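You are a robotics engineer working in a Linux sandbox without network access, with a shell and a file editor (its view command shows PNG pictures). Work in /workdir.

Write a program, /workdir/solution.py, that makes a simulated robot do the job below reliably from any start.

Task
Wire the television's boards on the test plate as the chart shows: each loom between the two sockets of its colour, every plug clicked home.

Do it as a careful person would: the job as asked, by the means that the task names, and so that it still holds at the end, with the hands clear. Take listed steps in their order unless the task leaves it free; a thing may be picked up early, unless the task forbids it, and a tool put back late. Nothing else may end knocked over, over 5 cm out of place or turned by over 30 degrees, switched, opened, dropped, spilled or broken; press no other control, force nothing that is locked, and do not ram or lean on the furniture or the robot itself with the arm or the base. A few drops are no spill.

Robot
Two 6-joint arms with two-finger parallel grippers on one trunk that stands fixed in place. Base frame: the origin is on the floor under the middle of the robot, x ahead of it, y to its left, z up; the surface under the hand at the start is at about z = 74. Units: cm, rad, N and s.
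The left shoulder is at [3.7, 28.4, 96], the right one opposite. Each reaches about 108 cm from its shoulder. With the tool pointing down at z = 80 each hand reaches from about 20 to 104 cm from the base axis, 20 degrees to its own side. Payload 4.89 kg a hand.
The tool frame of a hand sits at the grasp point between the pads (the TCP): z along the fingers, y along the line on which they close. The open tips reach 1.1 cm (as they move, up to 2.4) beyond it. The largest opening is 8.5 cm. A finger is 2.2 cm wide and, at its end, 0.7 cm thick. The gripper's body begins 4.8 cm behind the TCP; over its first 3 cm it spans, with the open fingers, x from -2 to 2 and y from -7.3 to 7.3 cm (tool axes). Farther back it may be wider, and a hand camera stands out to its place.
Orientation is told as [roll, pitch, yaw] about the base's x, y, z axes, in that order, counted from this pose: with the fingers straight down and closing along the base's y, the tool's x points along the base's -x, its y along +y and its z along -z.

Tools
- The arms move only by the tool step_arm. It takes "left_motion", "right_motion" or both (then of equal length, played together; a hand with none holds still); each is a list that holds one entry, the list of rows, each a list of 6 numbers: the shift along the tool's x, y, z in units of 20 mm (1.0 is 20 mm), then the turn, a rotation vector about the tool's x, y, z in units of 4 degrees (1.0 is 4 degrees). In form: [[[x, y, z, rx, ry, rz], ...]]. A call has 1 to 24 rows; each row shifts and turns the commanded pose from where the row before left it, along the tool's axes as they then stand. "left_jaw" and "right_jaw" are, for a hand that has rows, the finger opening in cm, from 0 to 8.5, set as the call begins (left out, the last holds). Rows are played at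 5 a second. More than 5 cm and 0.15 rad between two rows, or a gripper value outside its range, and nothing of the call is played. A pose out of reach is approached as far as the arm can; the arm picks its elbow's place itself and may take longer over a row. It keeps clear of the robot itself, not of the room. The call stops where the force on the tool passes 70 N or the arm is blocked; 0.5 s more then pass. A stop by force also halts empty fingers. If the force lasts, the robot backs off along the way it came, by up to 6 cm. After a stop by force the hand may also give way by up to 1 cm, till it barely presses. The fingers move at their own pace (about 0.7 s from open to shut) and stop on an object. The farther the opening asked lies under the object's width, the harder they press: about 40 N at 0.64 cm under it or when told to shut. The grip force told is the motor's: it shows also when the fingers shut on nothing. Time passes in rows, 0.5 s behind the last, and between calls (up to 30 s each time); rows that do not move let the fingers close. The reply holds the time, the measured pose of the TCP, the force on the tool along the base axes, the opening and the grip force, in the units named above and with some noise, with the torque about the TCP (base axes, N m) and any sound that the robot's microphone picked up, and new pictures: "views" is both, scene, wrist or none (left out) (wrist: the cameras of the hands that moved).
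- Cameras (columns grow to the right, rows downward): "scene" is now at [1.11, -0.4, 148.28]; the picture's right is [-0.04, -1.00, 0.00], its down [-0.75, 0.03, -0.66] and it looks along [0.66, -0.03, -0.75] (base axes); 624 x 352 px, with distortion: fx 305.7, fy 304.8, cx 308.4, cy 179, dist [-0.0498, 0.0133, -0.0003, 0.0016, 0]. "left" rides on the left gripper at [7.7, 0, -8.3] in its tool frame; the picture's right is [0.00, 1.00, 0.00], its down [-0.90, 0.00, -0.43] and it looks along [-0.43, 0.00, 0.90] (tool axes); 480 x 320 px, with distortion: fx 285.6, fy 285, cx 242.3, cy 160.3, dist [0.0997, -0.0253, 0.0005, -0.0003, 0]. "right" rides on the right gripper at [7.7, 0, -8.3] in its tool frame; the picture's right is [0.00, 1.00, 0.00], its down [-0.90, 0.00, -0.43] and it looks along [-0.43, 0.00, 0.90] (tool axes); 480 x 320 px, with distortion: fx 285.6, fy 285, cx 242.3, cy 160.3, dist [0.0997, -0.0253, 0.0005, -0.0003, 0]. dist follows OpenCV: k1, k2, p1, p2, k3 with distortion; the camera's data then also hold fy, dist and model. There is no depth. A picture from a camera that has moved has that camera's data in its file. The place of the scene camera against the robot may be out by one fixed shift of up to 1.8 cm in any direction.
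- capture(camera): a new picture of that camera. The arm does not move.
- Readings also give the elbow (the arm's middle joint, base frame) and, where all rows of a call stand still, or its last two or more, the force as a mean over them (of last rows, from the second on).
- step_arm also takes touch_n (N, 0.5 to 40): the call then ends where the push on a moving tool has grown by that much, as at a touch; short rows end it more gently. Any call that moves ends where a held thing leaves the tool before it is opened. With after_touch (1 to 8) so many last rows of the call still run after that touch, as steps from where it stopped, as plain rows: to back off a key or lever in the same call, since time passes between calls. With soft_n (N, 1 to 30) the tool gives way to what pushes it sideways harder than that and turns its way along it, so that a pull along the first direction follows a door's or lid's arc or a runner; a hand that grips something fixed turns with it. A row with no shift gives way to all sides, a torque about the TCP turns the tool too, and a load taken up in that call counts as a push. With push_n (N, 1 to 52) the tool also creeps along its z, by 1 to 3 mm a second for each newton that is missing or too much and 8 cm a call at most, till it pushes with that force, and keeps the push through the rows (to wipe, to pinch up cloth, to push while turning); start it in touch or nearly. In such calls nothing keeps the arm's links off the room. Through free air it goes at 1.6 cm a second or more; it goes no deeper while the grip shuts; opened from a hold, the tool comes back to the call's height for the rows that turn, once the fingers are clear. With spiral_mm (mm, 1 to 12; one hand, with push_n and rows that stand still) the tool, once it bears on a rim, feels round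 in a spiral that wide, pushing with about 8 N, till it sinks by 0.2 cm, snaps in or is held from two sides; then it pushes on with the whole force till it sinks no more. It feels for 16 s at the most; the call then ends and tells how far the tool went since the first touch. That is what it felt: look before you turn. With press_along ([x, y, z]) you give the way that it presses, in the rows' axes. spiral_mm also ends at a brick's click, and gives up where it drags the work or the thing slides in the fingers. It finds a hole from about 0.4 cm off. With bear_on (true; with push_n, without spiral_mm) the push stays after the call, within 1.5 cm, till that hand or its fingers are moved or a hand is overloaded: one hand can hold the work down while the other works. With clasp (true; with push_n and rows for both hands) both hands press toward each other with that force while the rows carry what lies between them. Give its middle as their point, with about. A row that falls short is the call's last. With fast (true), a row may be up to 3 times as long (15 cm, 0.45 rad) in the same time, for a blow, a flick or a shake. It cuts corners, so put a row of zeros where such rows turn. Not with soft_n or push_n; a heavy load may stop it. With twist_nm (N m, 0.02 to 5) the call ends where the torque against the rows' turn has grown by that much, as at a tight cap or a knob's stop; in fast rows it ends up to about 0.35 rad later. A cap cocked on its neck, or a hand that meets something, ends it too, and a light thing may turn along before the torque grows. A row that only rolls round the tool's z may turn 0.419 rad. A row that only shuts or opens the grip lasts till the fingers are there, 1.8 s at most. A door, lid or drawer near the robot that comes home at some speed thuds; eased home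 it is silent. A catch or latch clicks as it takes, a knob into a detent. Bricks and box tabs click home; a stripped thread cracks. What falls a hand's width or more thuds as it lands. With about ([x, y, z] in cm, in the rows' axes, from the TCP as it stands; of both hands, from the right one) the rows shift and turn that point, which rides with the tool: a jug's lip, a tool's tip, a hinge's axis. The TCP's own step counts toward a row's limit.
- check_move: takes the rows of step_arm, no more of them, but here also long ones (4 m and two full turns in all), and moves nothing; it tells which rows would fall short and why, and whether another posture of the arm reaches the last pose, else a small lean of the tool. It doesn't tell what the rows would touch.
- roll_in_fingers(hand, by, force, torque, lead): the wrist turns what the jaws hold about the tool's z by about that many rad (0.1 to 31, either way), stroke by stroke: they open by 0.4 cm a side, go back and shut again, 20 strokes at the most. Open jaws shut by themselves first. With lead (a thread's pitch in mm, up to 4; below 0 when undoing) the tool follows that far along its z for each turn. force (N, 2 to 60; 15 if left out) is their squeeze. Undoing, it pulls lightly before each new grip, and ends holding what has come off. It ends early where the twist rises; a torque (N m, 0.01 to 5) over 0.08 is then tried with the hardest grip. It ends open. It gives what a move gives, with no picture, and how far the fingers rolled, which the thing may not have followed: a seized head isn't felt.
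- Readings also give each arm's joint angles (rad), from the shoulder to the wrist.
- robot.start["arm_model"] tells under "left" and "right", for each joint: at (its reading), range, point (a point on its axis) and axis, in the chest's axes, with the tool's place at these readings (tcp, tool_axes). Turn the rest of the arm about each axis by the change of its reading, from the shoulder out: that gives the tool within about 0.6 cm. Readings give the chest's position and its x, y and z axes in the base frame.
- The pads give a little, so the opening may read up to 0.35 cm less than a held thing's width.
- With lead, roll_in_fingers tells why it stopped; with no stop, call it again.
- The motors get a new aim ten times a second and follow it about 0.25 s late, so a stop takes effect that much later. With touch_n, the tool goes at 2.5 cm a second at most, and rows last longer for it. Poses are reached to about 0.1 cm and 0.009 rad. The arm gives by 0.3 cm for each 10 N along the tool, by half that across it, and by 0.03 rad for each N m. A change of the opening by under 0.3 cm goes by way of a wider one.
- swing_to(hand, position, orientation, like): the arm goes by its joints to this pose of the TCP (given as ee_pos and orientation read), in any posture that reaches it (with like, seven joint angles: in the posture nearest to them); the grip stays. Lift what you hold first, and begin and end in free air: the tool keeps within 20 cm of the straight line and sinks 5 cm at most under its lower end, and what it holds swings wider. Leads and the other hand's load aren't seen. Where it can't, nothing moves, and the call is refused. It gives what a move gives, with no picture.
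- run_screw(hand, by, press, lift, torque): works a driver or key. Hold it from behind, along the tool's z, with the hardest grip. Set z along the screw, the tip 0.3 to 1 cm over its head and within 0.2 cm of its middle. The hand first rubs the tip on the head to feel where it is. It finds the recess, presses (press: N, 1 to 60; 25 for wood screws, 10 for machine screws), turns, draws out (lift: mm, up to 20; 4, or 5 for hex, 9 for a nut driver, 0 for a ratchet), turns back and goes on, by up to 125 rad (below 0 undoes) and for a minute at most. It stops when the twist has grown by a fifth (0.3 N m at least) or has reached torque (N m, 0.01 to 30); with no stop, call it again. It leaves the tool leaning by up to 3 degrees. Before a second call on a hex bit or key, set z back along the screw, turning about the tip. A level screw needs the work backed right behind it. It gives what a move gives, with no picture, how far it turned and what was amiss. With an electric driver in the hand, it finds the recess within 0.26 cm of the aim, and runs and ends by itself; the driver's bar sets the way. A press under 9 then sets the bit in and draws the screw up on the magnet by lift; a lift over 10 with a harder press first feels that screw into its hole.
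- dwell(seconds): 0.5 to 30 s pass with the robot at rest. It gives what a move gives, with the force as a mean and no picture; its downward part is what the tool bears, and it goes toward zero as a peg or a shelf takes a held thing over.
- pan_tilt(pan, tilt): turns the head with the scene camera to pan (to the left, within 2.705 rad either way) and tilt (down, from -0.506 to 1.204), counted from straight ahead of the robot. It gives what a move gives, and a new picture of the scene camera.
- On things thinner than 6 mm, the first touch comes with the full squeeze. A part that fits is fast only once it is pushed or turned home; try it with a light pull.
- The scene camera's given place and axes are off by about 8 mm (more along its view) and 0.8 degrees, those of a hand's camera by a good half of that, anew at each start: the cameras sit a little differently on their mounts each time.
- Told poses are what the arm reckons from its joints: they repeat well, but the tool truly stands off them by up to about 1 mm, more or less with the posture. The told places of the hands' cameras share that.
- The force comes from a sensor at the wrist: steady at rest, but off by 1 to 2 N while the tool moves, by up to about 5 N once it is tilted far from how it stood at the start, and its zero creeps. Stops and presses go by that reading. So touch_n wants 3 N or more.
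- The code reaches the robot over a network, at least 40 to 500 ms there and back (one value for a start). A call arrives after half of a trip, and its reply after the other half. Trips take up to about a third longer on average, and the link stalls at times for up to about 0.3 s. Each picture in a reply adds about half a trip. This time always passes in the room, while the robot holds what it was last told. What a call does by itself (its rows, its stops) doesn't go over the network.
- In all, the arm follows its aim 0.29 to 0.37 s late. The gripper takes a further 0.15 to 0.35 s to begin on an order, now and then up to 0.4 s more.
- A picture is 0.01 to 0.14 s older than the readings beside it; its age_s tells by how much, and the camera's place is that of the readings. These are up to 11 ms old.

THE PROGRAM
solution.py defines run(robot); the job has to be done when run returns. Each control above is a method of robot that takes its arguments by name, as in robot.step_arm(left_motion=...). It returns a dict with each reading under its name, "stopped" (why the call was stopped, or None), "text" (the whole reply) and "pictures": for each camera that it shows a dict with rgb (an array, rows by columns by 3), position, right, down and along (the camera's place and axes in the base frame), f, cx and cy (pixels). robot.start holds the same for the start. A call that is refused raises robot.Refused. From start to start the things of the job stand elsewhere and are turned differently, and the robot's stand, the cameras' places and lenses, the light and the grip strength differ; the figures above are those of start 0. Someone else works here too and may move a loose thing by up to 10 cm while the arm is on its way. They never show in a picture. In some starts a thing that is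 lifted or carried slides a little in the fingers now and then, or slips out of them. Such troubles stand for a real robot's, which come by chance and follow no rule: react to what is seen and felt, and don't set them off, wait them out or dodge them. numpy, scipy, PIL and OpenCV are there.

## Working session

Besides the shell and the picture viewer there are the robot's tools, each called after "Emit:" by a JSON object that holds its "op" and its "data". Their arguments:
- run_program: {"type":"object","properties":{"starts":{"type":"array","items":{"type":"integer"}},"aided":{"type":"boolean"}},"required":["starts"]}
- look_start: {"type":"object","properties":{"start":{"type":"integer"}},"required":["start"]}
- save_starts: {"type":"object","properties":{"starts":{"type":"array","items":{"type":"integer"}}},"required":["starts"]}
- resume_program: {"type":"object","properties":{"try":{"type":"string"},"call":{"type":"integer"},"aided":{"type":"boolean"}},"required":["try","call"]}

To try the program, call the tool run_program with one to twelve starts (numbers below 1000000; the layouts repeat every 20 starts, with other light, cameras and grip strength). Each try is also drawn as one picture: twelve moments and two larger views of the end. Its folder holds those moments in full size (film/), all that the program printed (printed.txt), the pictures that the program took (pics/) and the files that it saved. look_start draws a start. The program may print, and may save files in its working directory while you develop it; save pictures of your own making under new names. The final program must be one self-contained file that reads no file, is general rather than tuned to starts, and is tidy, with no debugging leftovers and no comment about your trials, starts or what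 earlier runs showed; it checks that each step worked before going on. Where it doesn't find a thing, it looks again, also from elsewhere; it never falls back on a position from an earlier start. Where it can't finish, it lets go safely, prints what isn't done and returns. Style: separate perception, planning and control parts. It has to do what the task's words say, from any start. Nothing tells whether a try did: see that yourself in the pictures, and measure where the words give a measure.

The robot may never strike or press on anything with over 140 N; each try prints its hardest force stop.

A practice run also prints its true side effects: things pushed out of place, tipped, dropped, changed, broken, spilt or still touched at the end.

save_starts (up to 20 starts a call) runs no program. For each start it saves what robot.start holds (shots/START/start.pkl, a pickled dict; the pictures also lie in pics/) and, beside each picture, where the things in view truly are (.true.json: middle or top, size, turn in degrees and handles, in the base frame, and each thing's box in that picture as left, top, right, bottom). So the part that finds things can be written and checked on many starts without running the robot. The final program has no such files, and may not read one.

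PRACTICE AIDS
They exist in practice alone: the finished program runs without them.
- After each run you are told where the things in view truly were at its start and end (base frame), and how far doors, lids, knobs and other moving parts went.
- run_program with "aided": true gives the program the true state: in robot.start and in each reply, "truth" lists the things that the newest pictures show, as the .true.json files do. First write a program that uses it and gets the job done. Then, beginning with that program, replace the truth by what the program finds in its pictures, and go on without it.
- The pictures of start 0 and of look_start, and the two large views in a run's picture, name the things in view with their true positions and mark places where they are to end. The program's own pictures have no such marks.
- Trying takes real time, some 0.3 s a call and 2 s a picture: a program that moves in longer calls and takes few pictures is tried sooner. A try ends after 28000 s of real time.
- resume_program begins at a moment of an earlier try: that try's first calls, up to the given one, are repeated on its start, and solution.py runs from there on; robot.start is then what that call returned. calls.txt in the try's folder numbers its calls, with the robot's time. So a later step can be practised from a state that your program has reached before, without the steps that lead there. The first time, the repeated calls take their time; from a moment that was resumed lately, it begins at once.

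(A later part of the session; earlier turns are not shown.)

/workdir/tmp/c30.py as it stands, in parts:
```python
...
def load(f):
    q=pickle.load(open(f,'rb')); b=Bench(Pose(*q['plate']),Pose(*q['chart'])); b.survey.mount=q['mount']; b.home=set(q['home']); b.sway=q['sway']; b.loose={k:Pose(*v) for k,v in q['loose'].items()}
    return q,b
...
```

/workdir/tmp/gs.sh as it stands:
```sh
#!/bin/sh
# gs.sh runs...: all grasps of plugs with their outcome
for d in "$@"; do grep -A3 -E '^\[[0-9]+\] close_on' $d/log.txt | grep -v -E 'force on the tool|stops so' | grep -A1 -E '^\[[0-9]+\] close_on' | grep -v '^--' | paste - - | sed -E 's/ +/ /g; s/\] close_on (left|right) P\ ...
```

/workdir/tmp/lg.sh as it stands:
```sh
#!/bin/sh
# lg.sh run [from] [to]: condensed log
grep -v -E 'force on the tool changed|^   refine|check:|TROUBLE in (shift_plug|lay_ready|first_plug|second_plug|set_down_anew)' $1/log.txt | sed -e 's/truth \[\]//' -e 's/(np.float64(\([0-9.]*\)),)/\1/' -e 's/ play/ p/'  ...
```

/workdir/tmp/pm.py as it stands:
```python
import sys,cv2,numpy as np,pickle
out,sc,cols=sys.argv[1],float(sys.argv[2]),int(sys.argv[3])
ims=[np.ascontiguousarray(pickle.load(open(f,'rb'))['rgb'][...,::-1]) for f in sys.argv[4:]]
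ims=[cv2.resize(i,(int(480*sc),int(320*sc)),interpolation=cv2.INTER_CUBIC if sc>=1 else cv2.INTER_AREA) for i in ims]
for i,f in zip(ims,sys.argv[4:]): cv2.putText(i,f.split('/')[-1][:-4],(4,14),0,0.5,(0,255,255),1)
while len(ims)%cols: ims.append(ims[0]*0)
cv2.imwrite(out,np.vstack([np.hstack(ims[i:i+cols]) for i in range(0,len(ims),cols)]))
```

View /workdir/runs/059_start40/film.png

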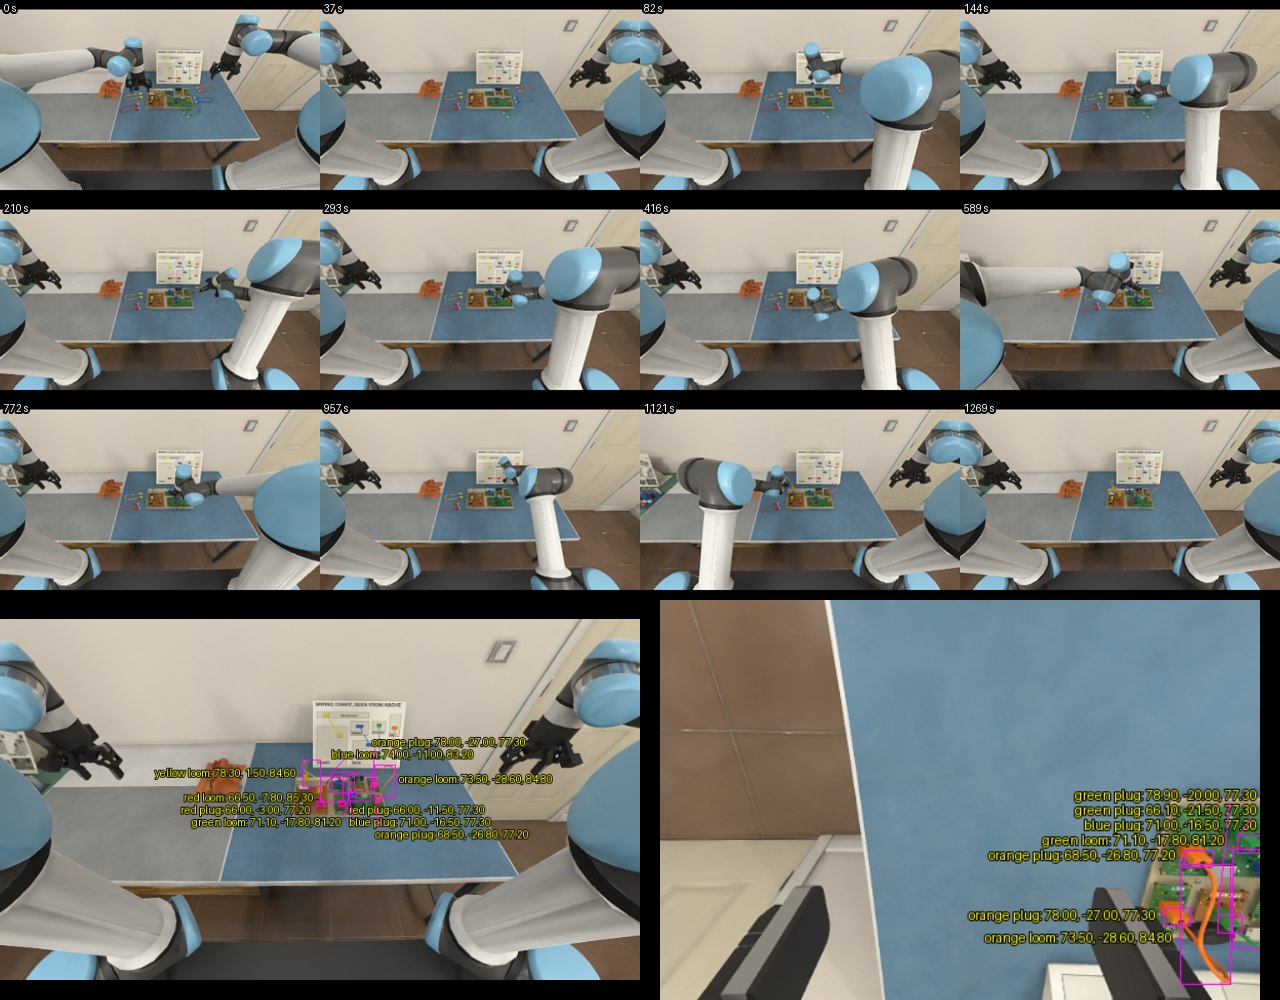

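```bash
cd /workdir && python3 - <<'E'
import pickle
s=pickle.load(open('shots/0/start.pkl','rb'))
for h in('left','right'):
    m=s['arm_model'][h]
    print(h,{k:v for k,v in m.items() if k!='joints'})
    for j in m.get('joints',[]): print('  ',j)
print([k for k in s])
E
sed -n '236,240p' runs/059_start40/calls.txt | cut -c1-260; W=165 sh tmp/lg.sh runs/059_start40 171 230 | grep -B6 -A8 'met something'
```

```text
left {'at': [0.16546, 0.35168, 0.0, 1.48318, 1.83626, 1.57062, 0.16598], 'range': [[-2.96706, 2.96706], [-1.65806, 1.95477], [0.0, 0.0], [0.03491, 2.86234], [-1.15192, 4.76475], [-2.96706, 2.96706], [-3.05433, 3.05433]], 'point': [[6.0, 42.0, 0.0], [3.73, 28.39, 0.0], [3.73, 28.39, 0.0], [20.32, 38.9, 39.9], [57.65, 32.66, 29.67], [55.56, 20.14, 29.67], [65.43, 18.49, 19.69]], 'axis': [[0.0, 0.0, -1.0], [0.1647, 0.9863, 0.0], [0.0, 0.0, 0.0], [0.1647, 0.9863, 0.0], [-0.1647, -0.9863, 0.0], [0.9863, -0.1647, 0.0015], [-0.0014, 0.0003, 1.0]], 'slides': [False, False, False, False, False, False, False], 'tcp': [65.45, 18.48, 5.48], 'tool_axes': [[-1.0, -0.0006, -0.0014], [-0.0006, 1.0, -0.0004], [0.0014, -0.0003, -1.0]]}
right {'at': [-0.36861, 0.07487, 0.0, 1.78268, 1.85703, 1.56975, -0.36774], 'range': [[-2.96706, 2.96706], [-1.65806, 1.95477], [0.0, 0.0], [0.03491, 2.86234], [-1.15192, 4.76475], [-2.96706, 2.96706], [-3.05433, 3.05433]], 'point': [[6.0, -42.0, 0.0], [10.97, -29.13, 0.0], [10.97, -29.13, 0.0], [9.22, -42.49, 42.38], [44.29, -56.04, 31.29], [48.87, -44.2, 31.29], [58.19, -47.79, 21.29]], 'axis': [[0.0, 0.0, 1.0], [0.3604, 0.9328, 0.0], [0.0, 0.0, 0.0], [0.3604, 0.9328, 0.0], [-0.3604, -0.9328, 0.0], [-0.9328, 0.3604, 0.0006], [-0.0002, 0.0011, -1.0]], 'slides': [False, False, False, False, False, False, False], 'tcp': [58.19, -47.77, 7.08],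 'tool_axes': [[-1.0, 0.001, 0.0002], [0.001, 1.0, 0.0011], [-0.0002, 0.0011, -1.0]]}
['stopped', 'text', 'time', 'left_ee_pos', 'left_orientation', 'left_wrist_force', 'left_torque', 'left_grip_width', 'left_gripper_force', 'left_joint angles', 'left_elbow', 'right_ee_pos', 'right_orientation', 'right_wrist_force', 'right_torque', 'right_grip_width', 'right_gripper_force', 'right_joint angles', 'right_elbow', 'chest position', 'chest axes', 'head pan, tilt', 'pictures', 'arm_model']
236 546.4 s step_arm
237 548.5 s step_arm
238 550.1 s step_arm
239 550.4 s check_move
240 551.5 s step_arm
[480] first_plug yellow
[485] untangle left yellow
   untangle -> False
   plan_first P([5.21 24.93 0.50] a[0.18 -0.98 0] n[0 0 1.00]) twin [0 4.60 -0.01] (0, 8.5) swing 0 top 23
   plan_first P([5.17 24.99 0.50] a[0.17 -0.98 0] n[0 0 1.00]) twin [0 4.62 0.02] (0, 8.5) swing 0 top 23
[491] close_on left P([5.17 24.99 0.50] a[0.17 -0.98 0] n[0 0 1.00]) G(slant55 at[0.40 0 0.04] p0.65 c0.12)
   TROUBLE in close_on the fingers met something short of the plug
[493] let_go
[495] first_plug yellow
[498] untangle left yellow
   untangle -> False
   plan_first P([5.22 24.94 0.50] a[0.18 -0.98 0] n[0 0 1.00]) twin [0 4.62 -0.03] (0, 8.5) swing 0 top 24
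   plan_first P([5.18 24.99 0.50] a[0.18 -0.98 0] n[0 0 1.00]) twin [0 4.61 0] (0, 8.5) swing 0 top 24
[504] close_on left P([5.18 24.99 0.50] a[0.18 -0.98 0] n[0 0 1.00]) G(slant55 at[0.40 0 -0.66] p0.65 c0.34)
   opening 1.80 off [-0.06 0.05 0.15]
```

```bash
cd /workdir && grep -A3 '^\[491\]' runs/059_start40/log.txt | cut -c1-330; grep -h 'force on the tool changed' runs/05[49]_*/log.txt | sed -E 's/.*changed by/by/' | cut -c1-120 | head -20; python3 tmp/pm.py tmp/m.png 1.6 2 runs/059_start40/p48[0-9]_y_first_plug.pkl runs/059_start40/p485_look_over.pkl
```

```text
[491] close_on left P([5.17 24.99 0.50] a[0.17 -0.98 0] n[0 0 1.00]) G(slant55 at[0.40 0 0.04] play0.65 c0.12)
      [493] ["stopped in row 5 (left hand): the force on the tool changed by as much as was asked; the commanded pose now lies on the row's line, as far along as the tool got"]
   TROUBLE in close_on the fingers met something short of the plug
   TROUBLE in first_plug the fingers met something short of the plug
by as much as was asked; the commanded pose now lies on the row's line, as far along as the tool got"]
by as much as was asked; the commanded pose now lies on the row's line, as far along as the tool got"]
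by as much as was asked; the commanded pose now lies on the row's line, as far along as the tool got"]
by as much as was asked; the commanded pose now lies on the row's line, as far along as the tool got"]
by as much as was asked; the commanded pose now lies on the row's line, as far along as the tool got"]
by as much as was asked; the commanded pose now lies on the row's line, as far along as the tool got"]
by as much as was asked; the commanded pose now lies on the row's line, as far along as the tool got"]
by as much as was asked; the commanded pose now lies on the row's line, as far along as the tool got"]
by as much as was asked; the commanded pose now lies on the row's line, as far along as the tool got"]
by as much as was asked; the commanded pose now lies on the row's line, as far along as the tool got"]
by as much as was asked; the commanded pose now lies on the row's line, as far along as the tool got"]
by as much as was asked; the commanded pose now lies on the row's line, as far along as the tool got"]
by as much as was asked; the commanded pose now lies on the row's line, as far along as the tool got"]
by as much as was asked; the commanded pose now lies on the row's line, as far along as the tool got"]
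```

View /workdir/tmp/m.png

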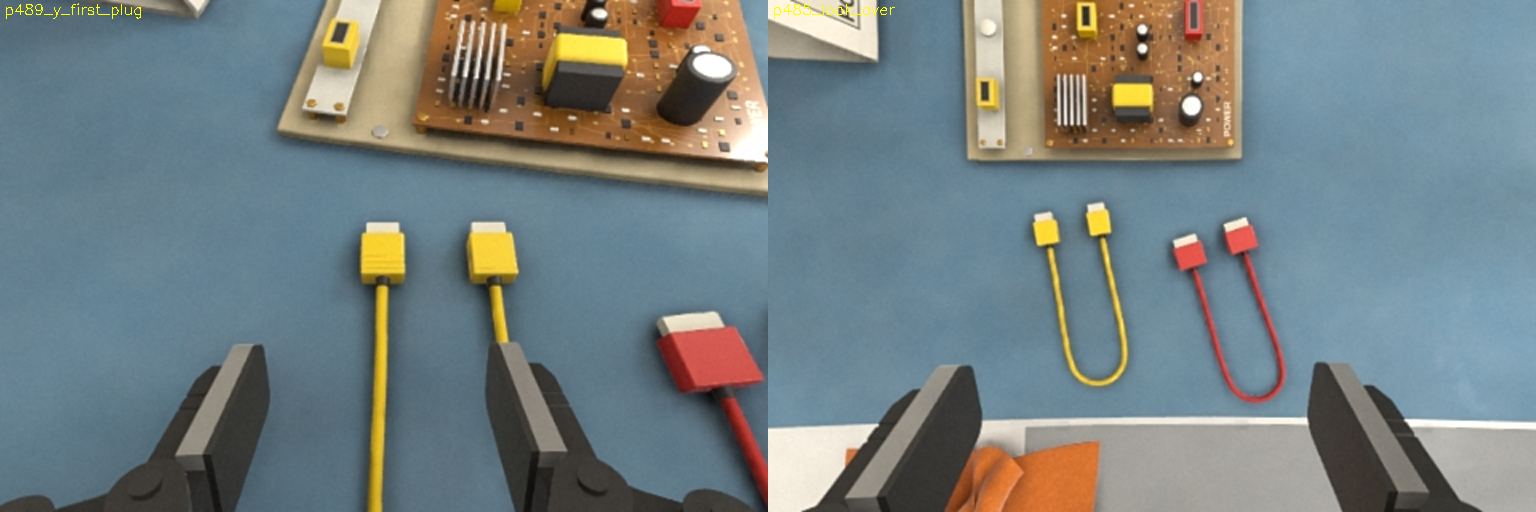

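```bash
cd /workdir && for d in runs/05[49]_* runs/036_* runs/038_* runs/041_*; do echo "${d#runs/0} $(grep -h '   plate' $d/log.txt | cut -c10-32) $(sh tmp/gs.sh $d | grep -E ' 0\.50\] a.*slant(48|55|62)' | sed -E 's/.*off //; s/.*met.*/MET/' | tr '\n' ' ')"; done | cut -c1-190
```

```text
54_start39 [63.52 9.03 73.95] 0.18 [-0.13 -0.05 0.02] [0 -0.05 0.04] [0.10 0.01 0.03] [-0.15 0 -0.02] [0.04 0.05 0.04] 
54_start41 [73.50 3.97 74.03] -0.0 [-0.19 -0.06 -0.05] [0.04 -0.02 -0.04] [0.02 -0.05 -0.08] [-0.07 0.01 0.03] [0 0.05 0.12] 
54_start43 [73.46 4.01 73.94] 0.19 [0.09 0.04 -0.04] [0.04 -0.01 0.09] [0.11 0.02 0.07] [0 -0.05 0.06] [0.02 0.04 0.03] 
54_start46 [68.51 -1.01 73.84] -0. [-0.09 0.06 0.04] [-0.03 -0.19 0.14] [0.05 -0.04 0.13] [0.05 0.06 -0.10] [0.05 0.09 0.18] 
59_start40 [73.47 -11.01 73.87] -0 [0.07 0.03 -0.01] [0.14 -0.04 0.11] [-0.04 -0.35 0.06] MET [-0.06 0.05 0.15] [0.02 0.07 0.12] 
59_start42 [73.44 9.01 73.88] 0.13 [0.11 0.08 0] [-0.02 -0.22 0.10] [0.06 -0.03 0.08] [-0.11 0.37 0.12] [0.03 0.01 0.11] 
59_start44 [63.47 4.07 73.96] 0.09 [-0.13 -0.07 -0.05] [0.06 -0.08 0.03] [0.04 -0.04 0.03] [0.01 0.01 0.08] [0.07 0.03 0.01] 
59_start45 [63.48 4.08 73.87] 0.14 [0.03 -0.12 0.03] [0.06 -0.01 0.10] [0.04 0 0.10] [-0.15 0.06 0.07] [0.12 -0.03 0.09] 
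59_start47 [78.54 -0.92 73.85] 0.1 [-0.07 0.11 0.02] [0.10 -0.02 0.11] [-0.02 -0.35 0.12] [-0.01 0.30 0.11] [-0.04 -0.04 0.14] 
59_start48 [58.48 4.10 73.90] 0.12 [0 -0.02 0.07] [0.02 -0.08 0.08] [0.04 -0.02 0.06] [-0.12 0.08 -0.03] [0.01 0.06 0.03] 
59_start49 [63.47 -5.95 74.00] -0. [-0.01 0.12 -0.02] [0.03 0 -0.06] [0.07 -0.07 -0.04] [-0.10 -0.09 0.02] [0.04 0.02 0.03] 
59_start58 [68.52 4.03 73.92] 0.02 [0.01 -0.03 0.09] [-0.06 -0.10 0.10] [0.02 -0.03 0.08] [-0.15 -0.13 0.09] [0 0.06 0.07] 
36_start27 [78.51 -0.92 73.88] 0.0 [0.02 0.03 0.04] [0.18 -0.21 0.10] [-0.12 -0.06 0.08] [-0.14 -0.08 0.12] [-0.09 0.32 0.26] 
36_start28 [58.51 3.96 73.98] 0.02 [-0.13 0.09 -0.04] [-0.04 0.05 0.01] [0.03 0.03 0.04] [-0.09 -0.20 0.01] [-0.09 0.21 0.15] [-0.03 0 0.02] 
36_start29 [63.54 -5.98 73.96] 0.1 [-0.11 0 -0.02] [-0.01 -0.15 0.05] [0.06 -0.05 0.05] [-0.12 -0.06 0.04] [0.29 0.18 0.17] 
36_start30 [68.50 -1.06 73.97] 0.1 [-0.05 0.02 0.09] [-0.02 -0.10 0] [-0.07 -0.17 -0.02] [0.02 0.14 0.18] [0.07 -0.24 -0.02] 
38_start31 [68.42 -6.09 73.98] 0.1 [0.09 0.09 -0.01] [0.05 -0.01 -0.03] [0.06 -0.01 -0.03] [0.02 0.07 -0.05] [0.04 0.02 0.10] 
38_start32 [68.54 8.99 73.94] 0.06 [-0.18 -0.06 -0.03] [-0.04 -0.09 0.06] [0.07 0 0.07] [-0.17 -0.04 0.08] [0.08 0.21 0.23] [0 0.04 0.06] 
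38_start33 [63.46 9.00 73.91] 0.28 [0.05 0.04 -0.02] [-0.04 -0.04 0.08] [-0.02 -0.02 0.05] MET [0.09 0.04 0.09] [-0.06 0.40 0.24] 
38_start34 [68.47 -6.02 73.92] 0.2 [0.11 0.08 0.08] [0.05 -0.06 0.07] [-0.03 -0.01 0] [0.12 -0.15 -0.01] [0.04 0.02 0.18] [-0.03 0.03 0.03] 
41_start35 [58.53 3.98 73.97] 0.1  [0.10 0.13 -0.08] [0 -0.02 0.01] [0 0.01 -0.03] [-0.15 0.19 0.03] [-0.01 0.03 0] 
41_start36 [73.49 -0.99 73.99] 0.1 [-0.08 0.04 0.01] [0.05 0 0.03] [-0.03 -0.08 -0.01] [0.02 -0.12 -0.04] [0.01 0.04 -0.04] 
41_start37 [73.40 9.03 73.93] 0.23 [-0.09 0.14 0.04] [0 0.06 0.08] [0.02 -0.17 0.08] [0.01 -0.09 0.11] [0.09 0.01 0.12] 
41_start38 [68.44 4.05 74.04] 0.15 [-0.21 -0.15 -0.01] [0.12 0.08 0.13] [0.04 -0.08 0.02] [-0.04 -0.01 -0.01] [0.04 0.01 0.02] [-0.06 -0.01 -0.01] 
```

```bash
cd /workdir && ls && wc -l src/*.py && cat build.sh && cat src/a_head.py
```

```text
am.py
body.py
body_collect.py
build.sh
dev.py
exp_common.py
lib0.py
pics
runs
shots
solution.py
src
src_v1
src_v2
src_v3
src_v4
src_v5
start0
tmp
  108 src/a_head.py
  226 src/b_plate.py
  387 src/c_plug.py
  476 src/e_plan.py
  120 src/f_arm.py
  482 src/g_job.py
 1799 total
#!/bin/sh
# ./build.sh [extra files]: concatenates the sources
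cd /workdir && cat src/*.py "$@" > solution.py && python -m pyflakes solution.py 2>/dev/null; python -c "import ast;ast.parse(open('/workdir/solution.py').read())"
"""Wire the television's boards: five looms, ten plugs, each clicked into a socket of its colour.

The plugs lie flat and the sockets face up, so a plug is taken by its narrow sides with the
hand leaning over its lead, turned tongue-down and pressed home.  The loom's other plug is
stood on its tongue on the way, and is then fetched from there.

Parts: the workpieces' shapes, PERCEPTION, PLANNING, CONTROL, THE JOB.  Units: cm, rad, N.
"""
import contextlib
import functools
import itertools
import math
from dataclasses import dataclass, replace

import cv2
import numpy as np
from scipy.optimize import least_squares
from scipy.spatial import cKDTree
from scipy.spatial.transform import Rotation

X, Y, Z = np.eye(3)
HANDS = ("left", "right")
TABLE_Z = 74.0

# The test plate in its own frame: origin on the table under its middle, axes as on the chart.
PLATE_HALF = (11.8, 19.0)
PLATE_TOP, BOARD_Z = 0.5, 1.45
GREEN_BOARDS = ((-11.0, -0.6, -18.3, 2.1), (1.3, 7.0, -4.5, 3.4), (0.9, 9.9, -18.5, -13.7))
BROWN_BOARDS = ((-11.0, 4.9, 4.8, 18.2), (1.8, 7.1, -12.1, -6.1))
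# The plate itself and what stands on it, as x from, x to, y from, y to, top.
PLATE_PARTS = (
    (-PLATE_HALF[0], PLATE_HALF[0], -PLATE_HALF[1], PLATE_HALF[1], PLATE_TOP),
    *((*board, BOARD_Z) for board in GREEN_BOARDS + BROWN_BOARDS),
    (8.1, 10.5, -4.2, 18.2, BOARD_Z), (8.9, 10.0, -2.0, 9.2, 1.8),              # backlight strip, its lamps
    (-3.0, -1.0, -13.2, -9.9, 2.25), (-8.3, -6.0, -6.6, -4.3, 1.6),             # tuner can, processor
    (1.6, 3.9, 13.0, 17.0, 3.2), (-4.1, -0.8, 12.9, 16.4, 3.5),                 # heat sink, transformer
    (-8.2, -6.2, 14.5, 16.5, 3.9), (-8.3, -7.3, 12.5, 13.5, 2.6), (-3.7, -2.7, 8.6, 11.1, 2.6),  # capacitors
    (7.6, 11.2, -12.7, -6.1, 2.1), (7.9, 9.2, -18.2, -14.4, 2.4),               # loudspeaker, keys
)
# Middles of the socket mouths.  The looms are wired in this order.
SOCKETS = {
    "blue": ((5.0, -0.5, 2.67), (-2.5, -5.5, 2.67)),
    "green": ((5.5, -9.0, 2.67), (-7.5, -10.5, 2.67)),
    "orange": ((4.5, -16.0, 2.67), (-5.0, -15.8, 2.67)),
    "yellow": ((9.4, 14.0, 2.67), (1.2, 8.0, 2.67)),
    "red": ((-7.5, 8.0, 2.67), (-7.5, -0.5, 2.67)),
}
SOCKET_HALF_THICK, SOCKET_WALL = 0.7, 0.2

# The chart leans back from its foot.
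CHART_HALF_WIDTH, CHART_LENGTH, CHART_LEAN = 21.0, 29.7, math.radians(25)
CLOTH_COLOUR = "orange"

# A plug in its own frame: x out of its broad face, y across its width, z towards the tongue.
PLUG_WIDTH = {"orange": 2.1, "green": 1.5, "blue": 2.8, "yellow": 1.8, "red": 2.4}
PLUG_HALF_THICK = 0.5
PLUG_BACK, PLUG_FRONT, PLUG_TIP = -1.35, 0.65, 1.35
LEAD_RADIUS, LEAD_LENGTH = 0.2, 26.0


def unit(v):
    v = np.asarray(v, float)
    return v / np.linalg.norm(v)


def turn(rotvec):
    return Rotation.from_rotvec(rotvec).as_matrix()


def rotvec_of(matrix):
    return Rotation.from_matrix(matrix).as_rotvec()


@dataclass(frozen=True)
class Pose:
    """A frame: its origin p and the matrix R whose columns are its axes."""
    p: np.ndarray
    R: np.ndarray

    def __matmul__(self, other):
        return Pose(self.p + self.R @ other.p, self.R @ other.R)

    def inverse(self):
        return Pose(-self.R.T @ self.p, self.R.T)

    def apply(self, points):
        return np.asarray(points, float) @ self.R.T + self.p

    def local(self, points):
        return (np.asarray(points, float) - self.p) @ self.R

    def shifted(self, by):
        return Pose(self.p + by, self.R)

    def nudged(self, twist):
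        """Shifted by twist[:3] and turned by twist[3:], both in its own axes."""
        return self @ Pose(np.asarray(twist[:3], float), turn(twist[3:]))

    def towards(self, other, share):
        spin = turn(share * rotvec_of(self.R.T @ other.R))
        return Pose(self.p + share * (other.p - self.p), self.R @ spin)

    def gap(self, other):
        """Distance and angle to another pose."""
        return (float(np.linalg.norm(other.p - self.p)),
                float(np.linalg.norm(rotvec_of(self.R.T @ other.R))))
```

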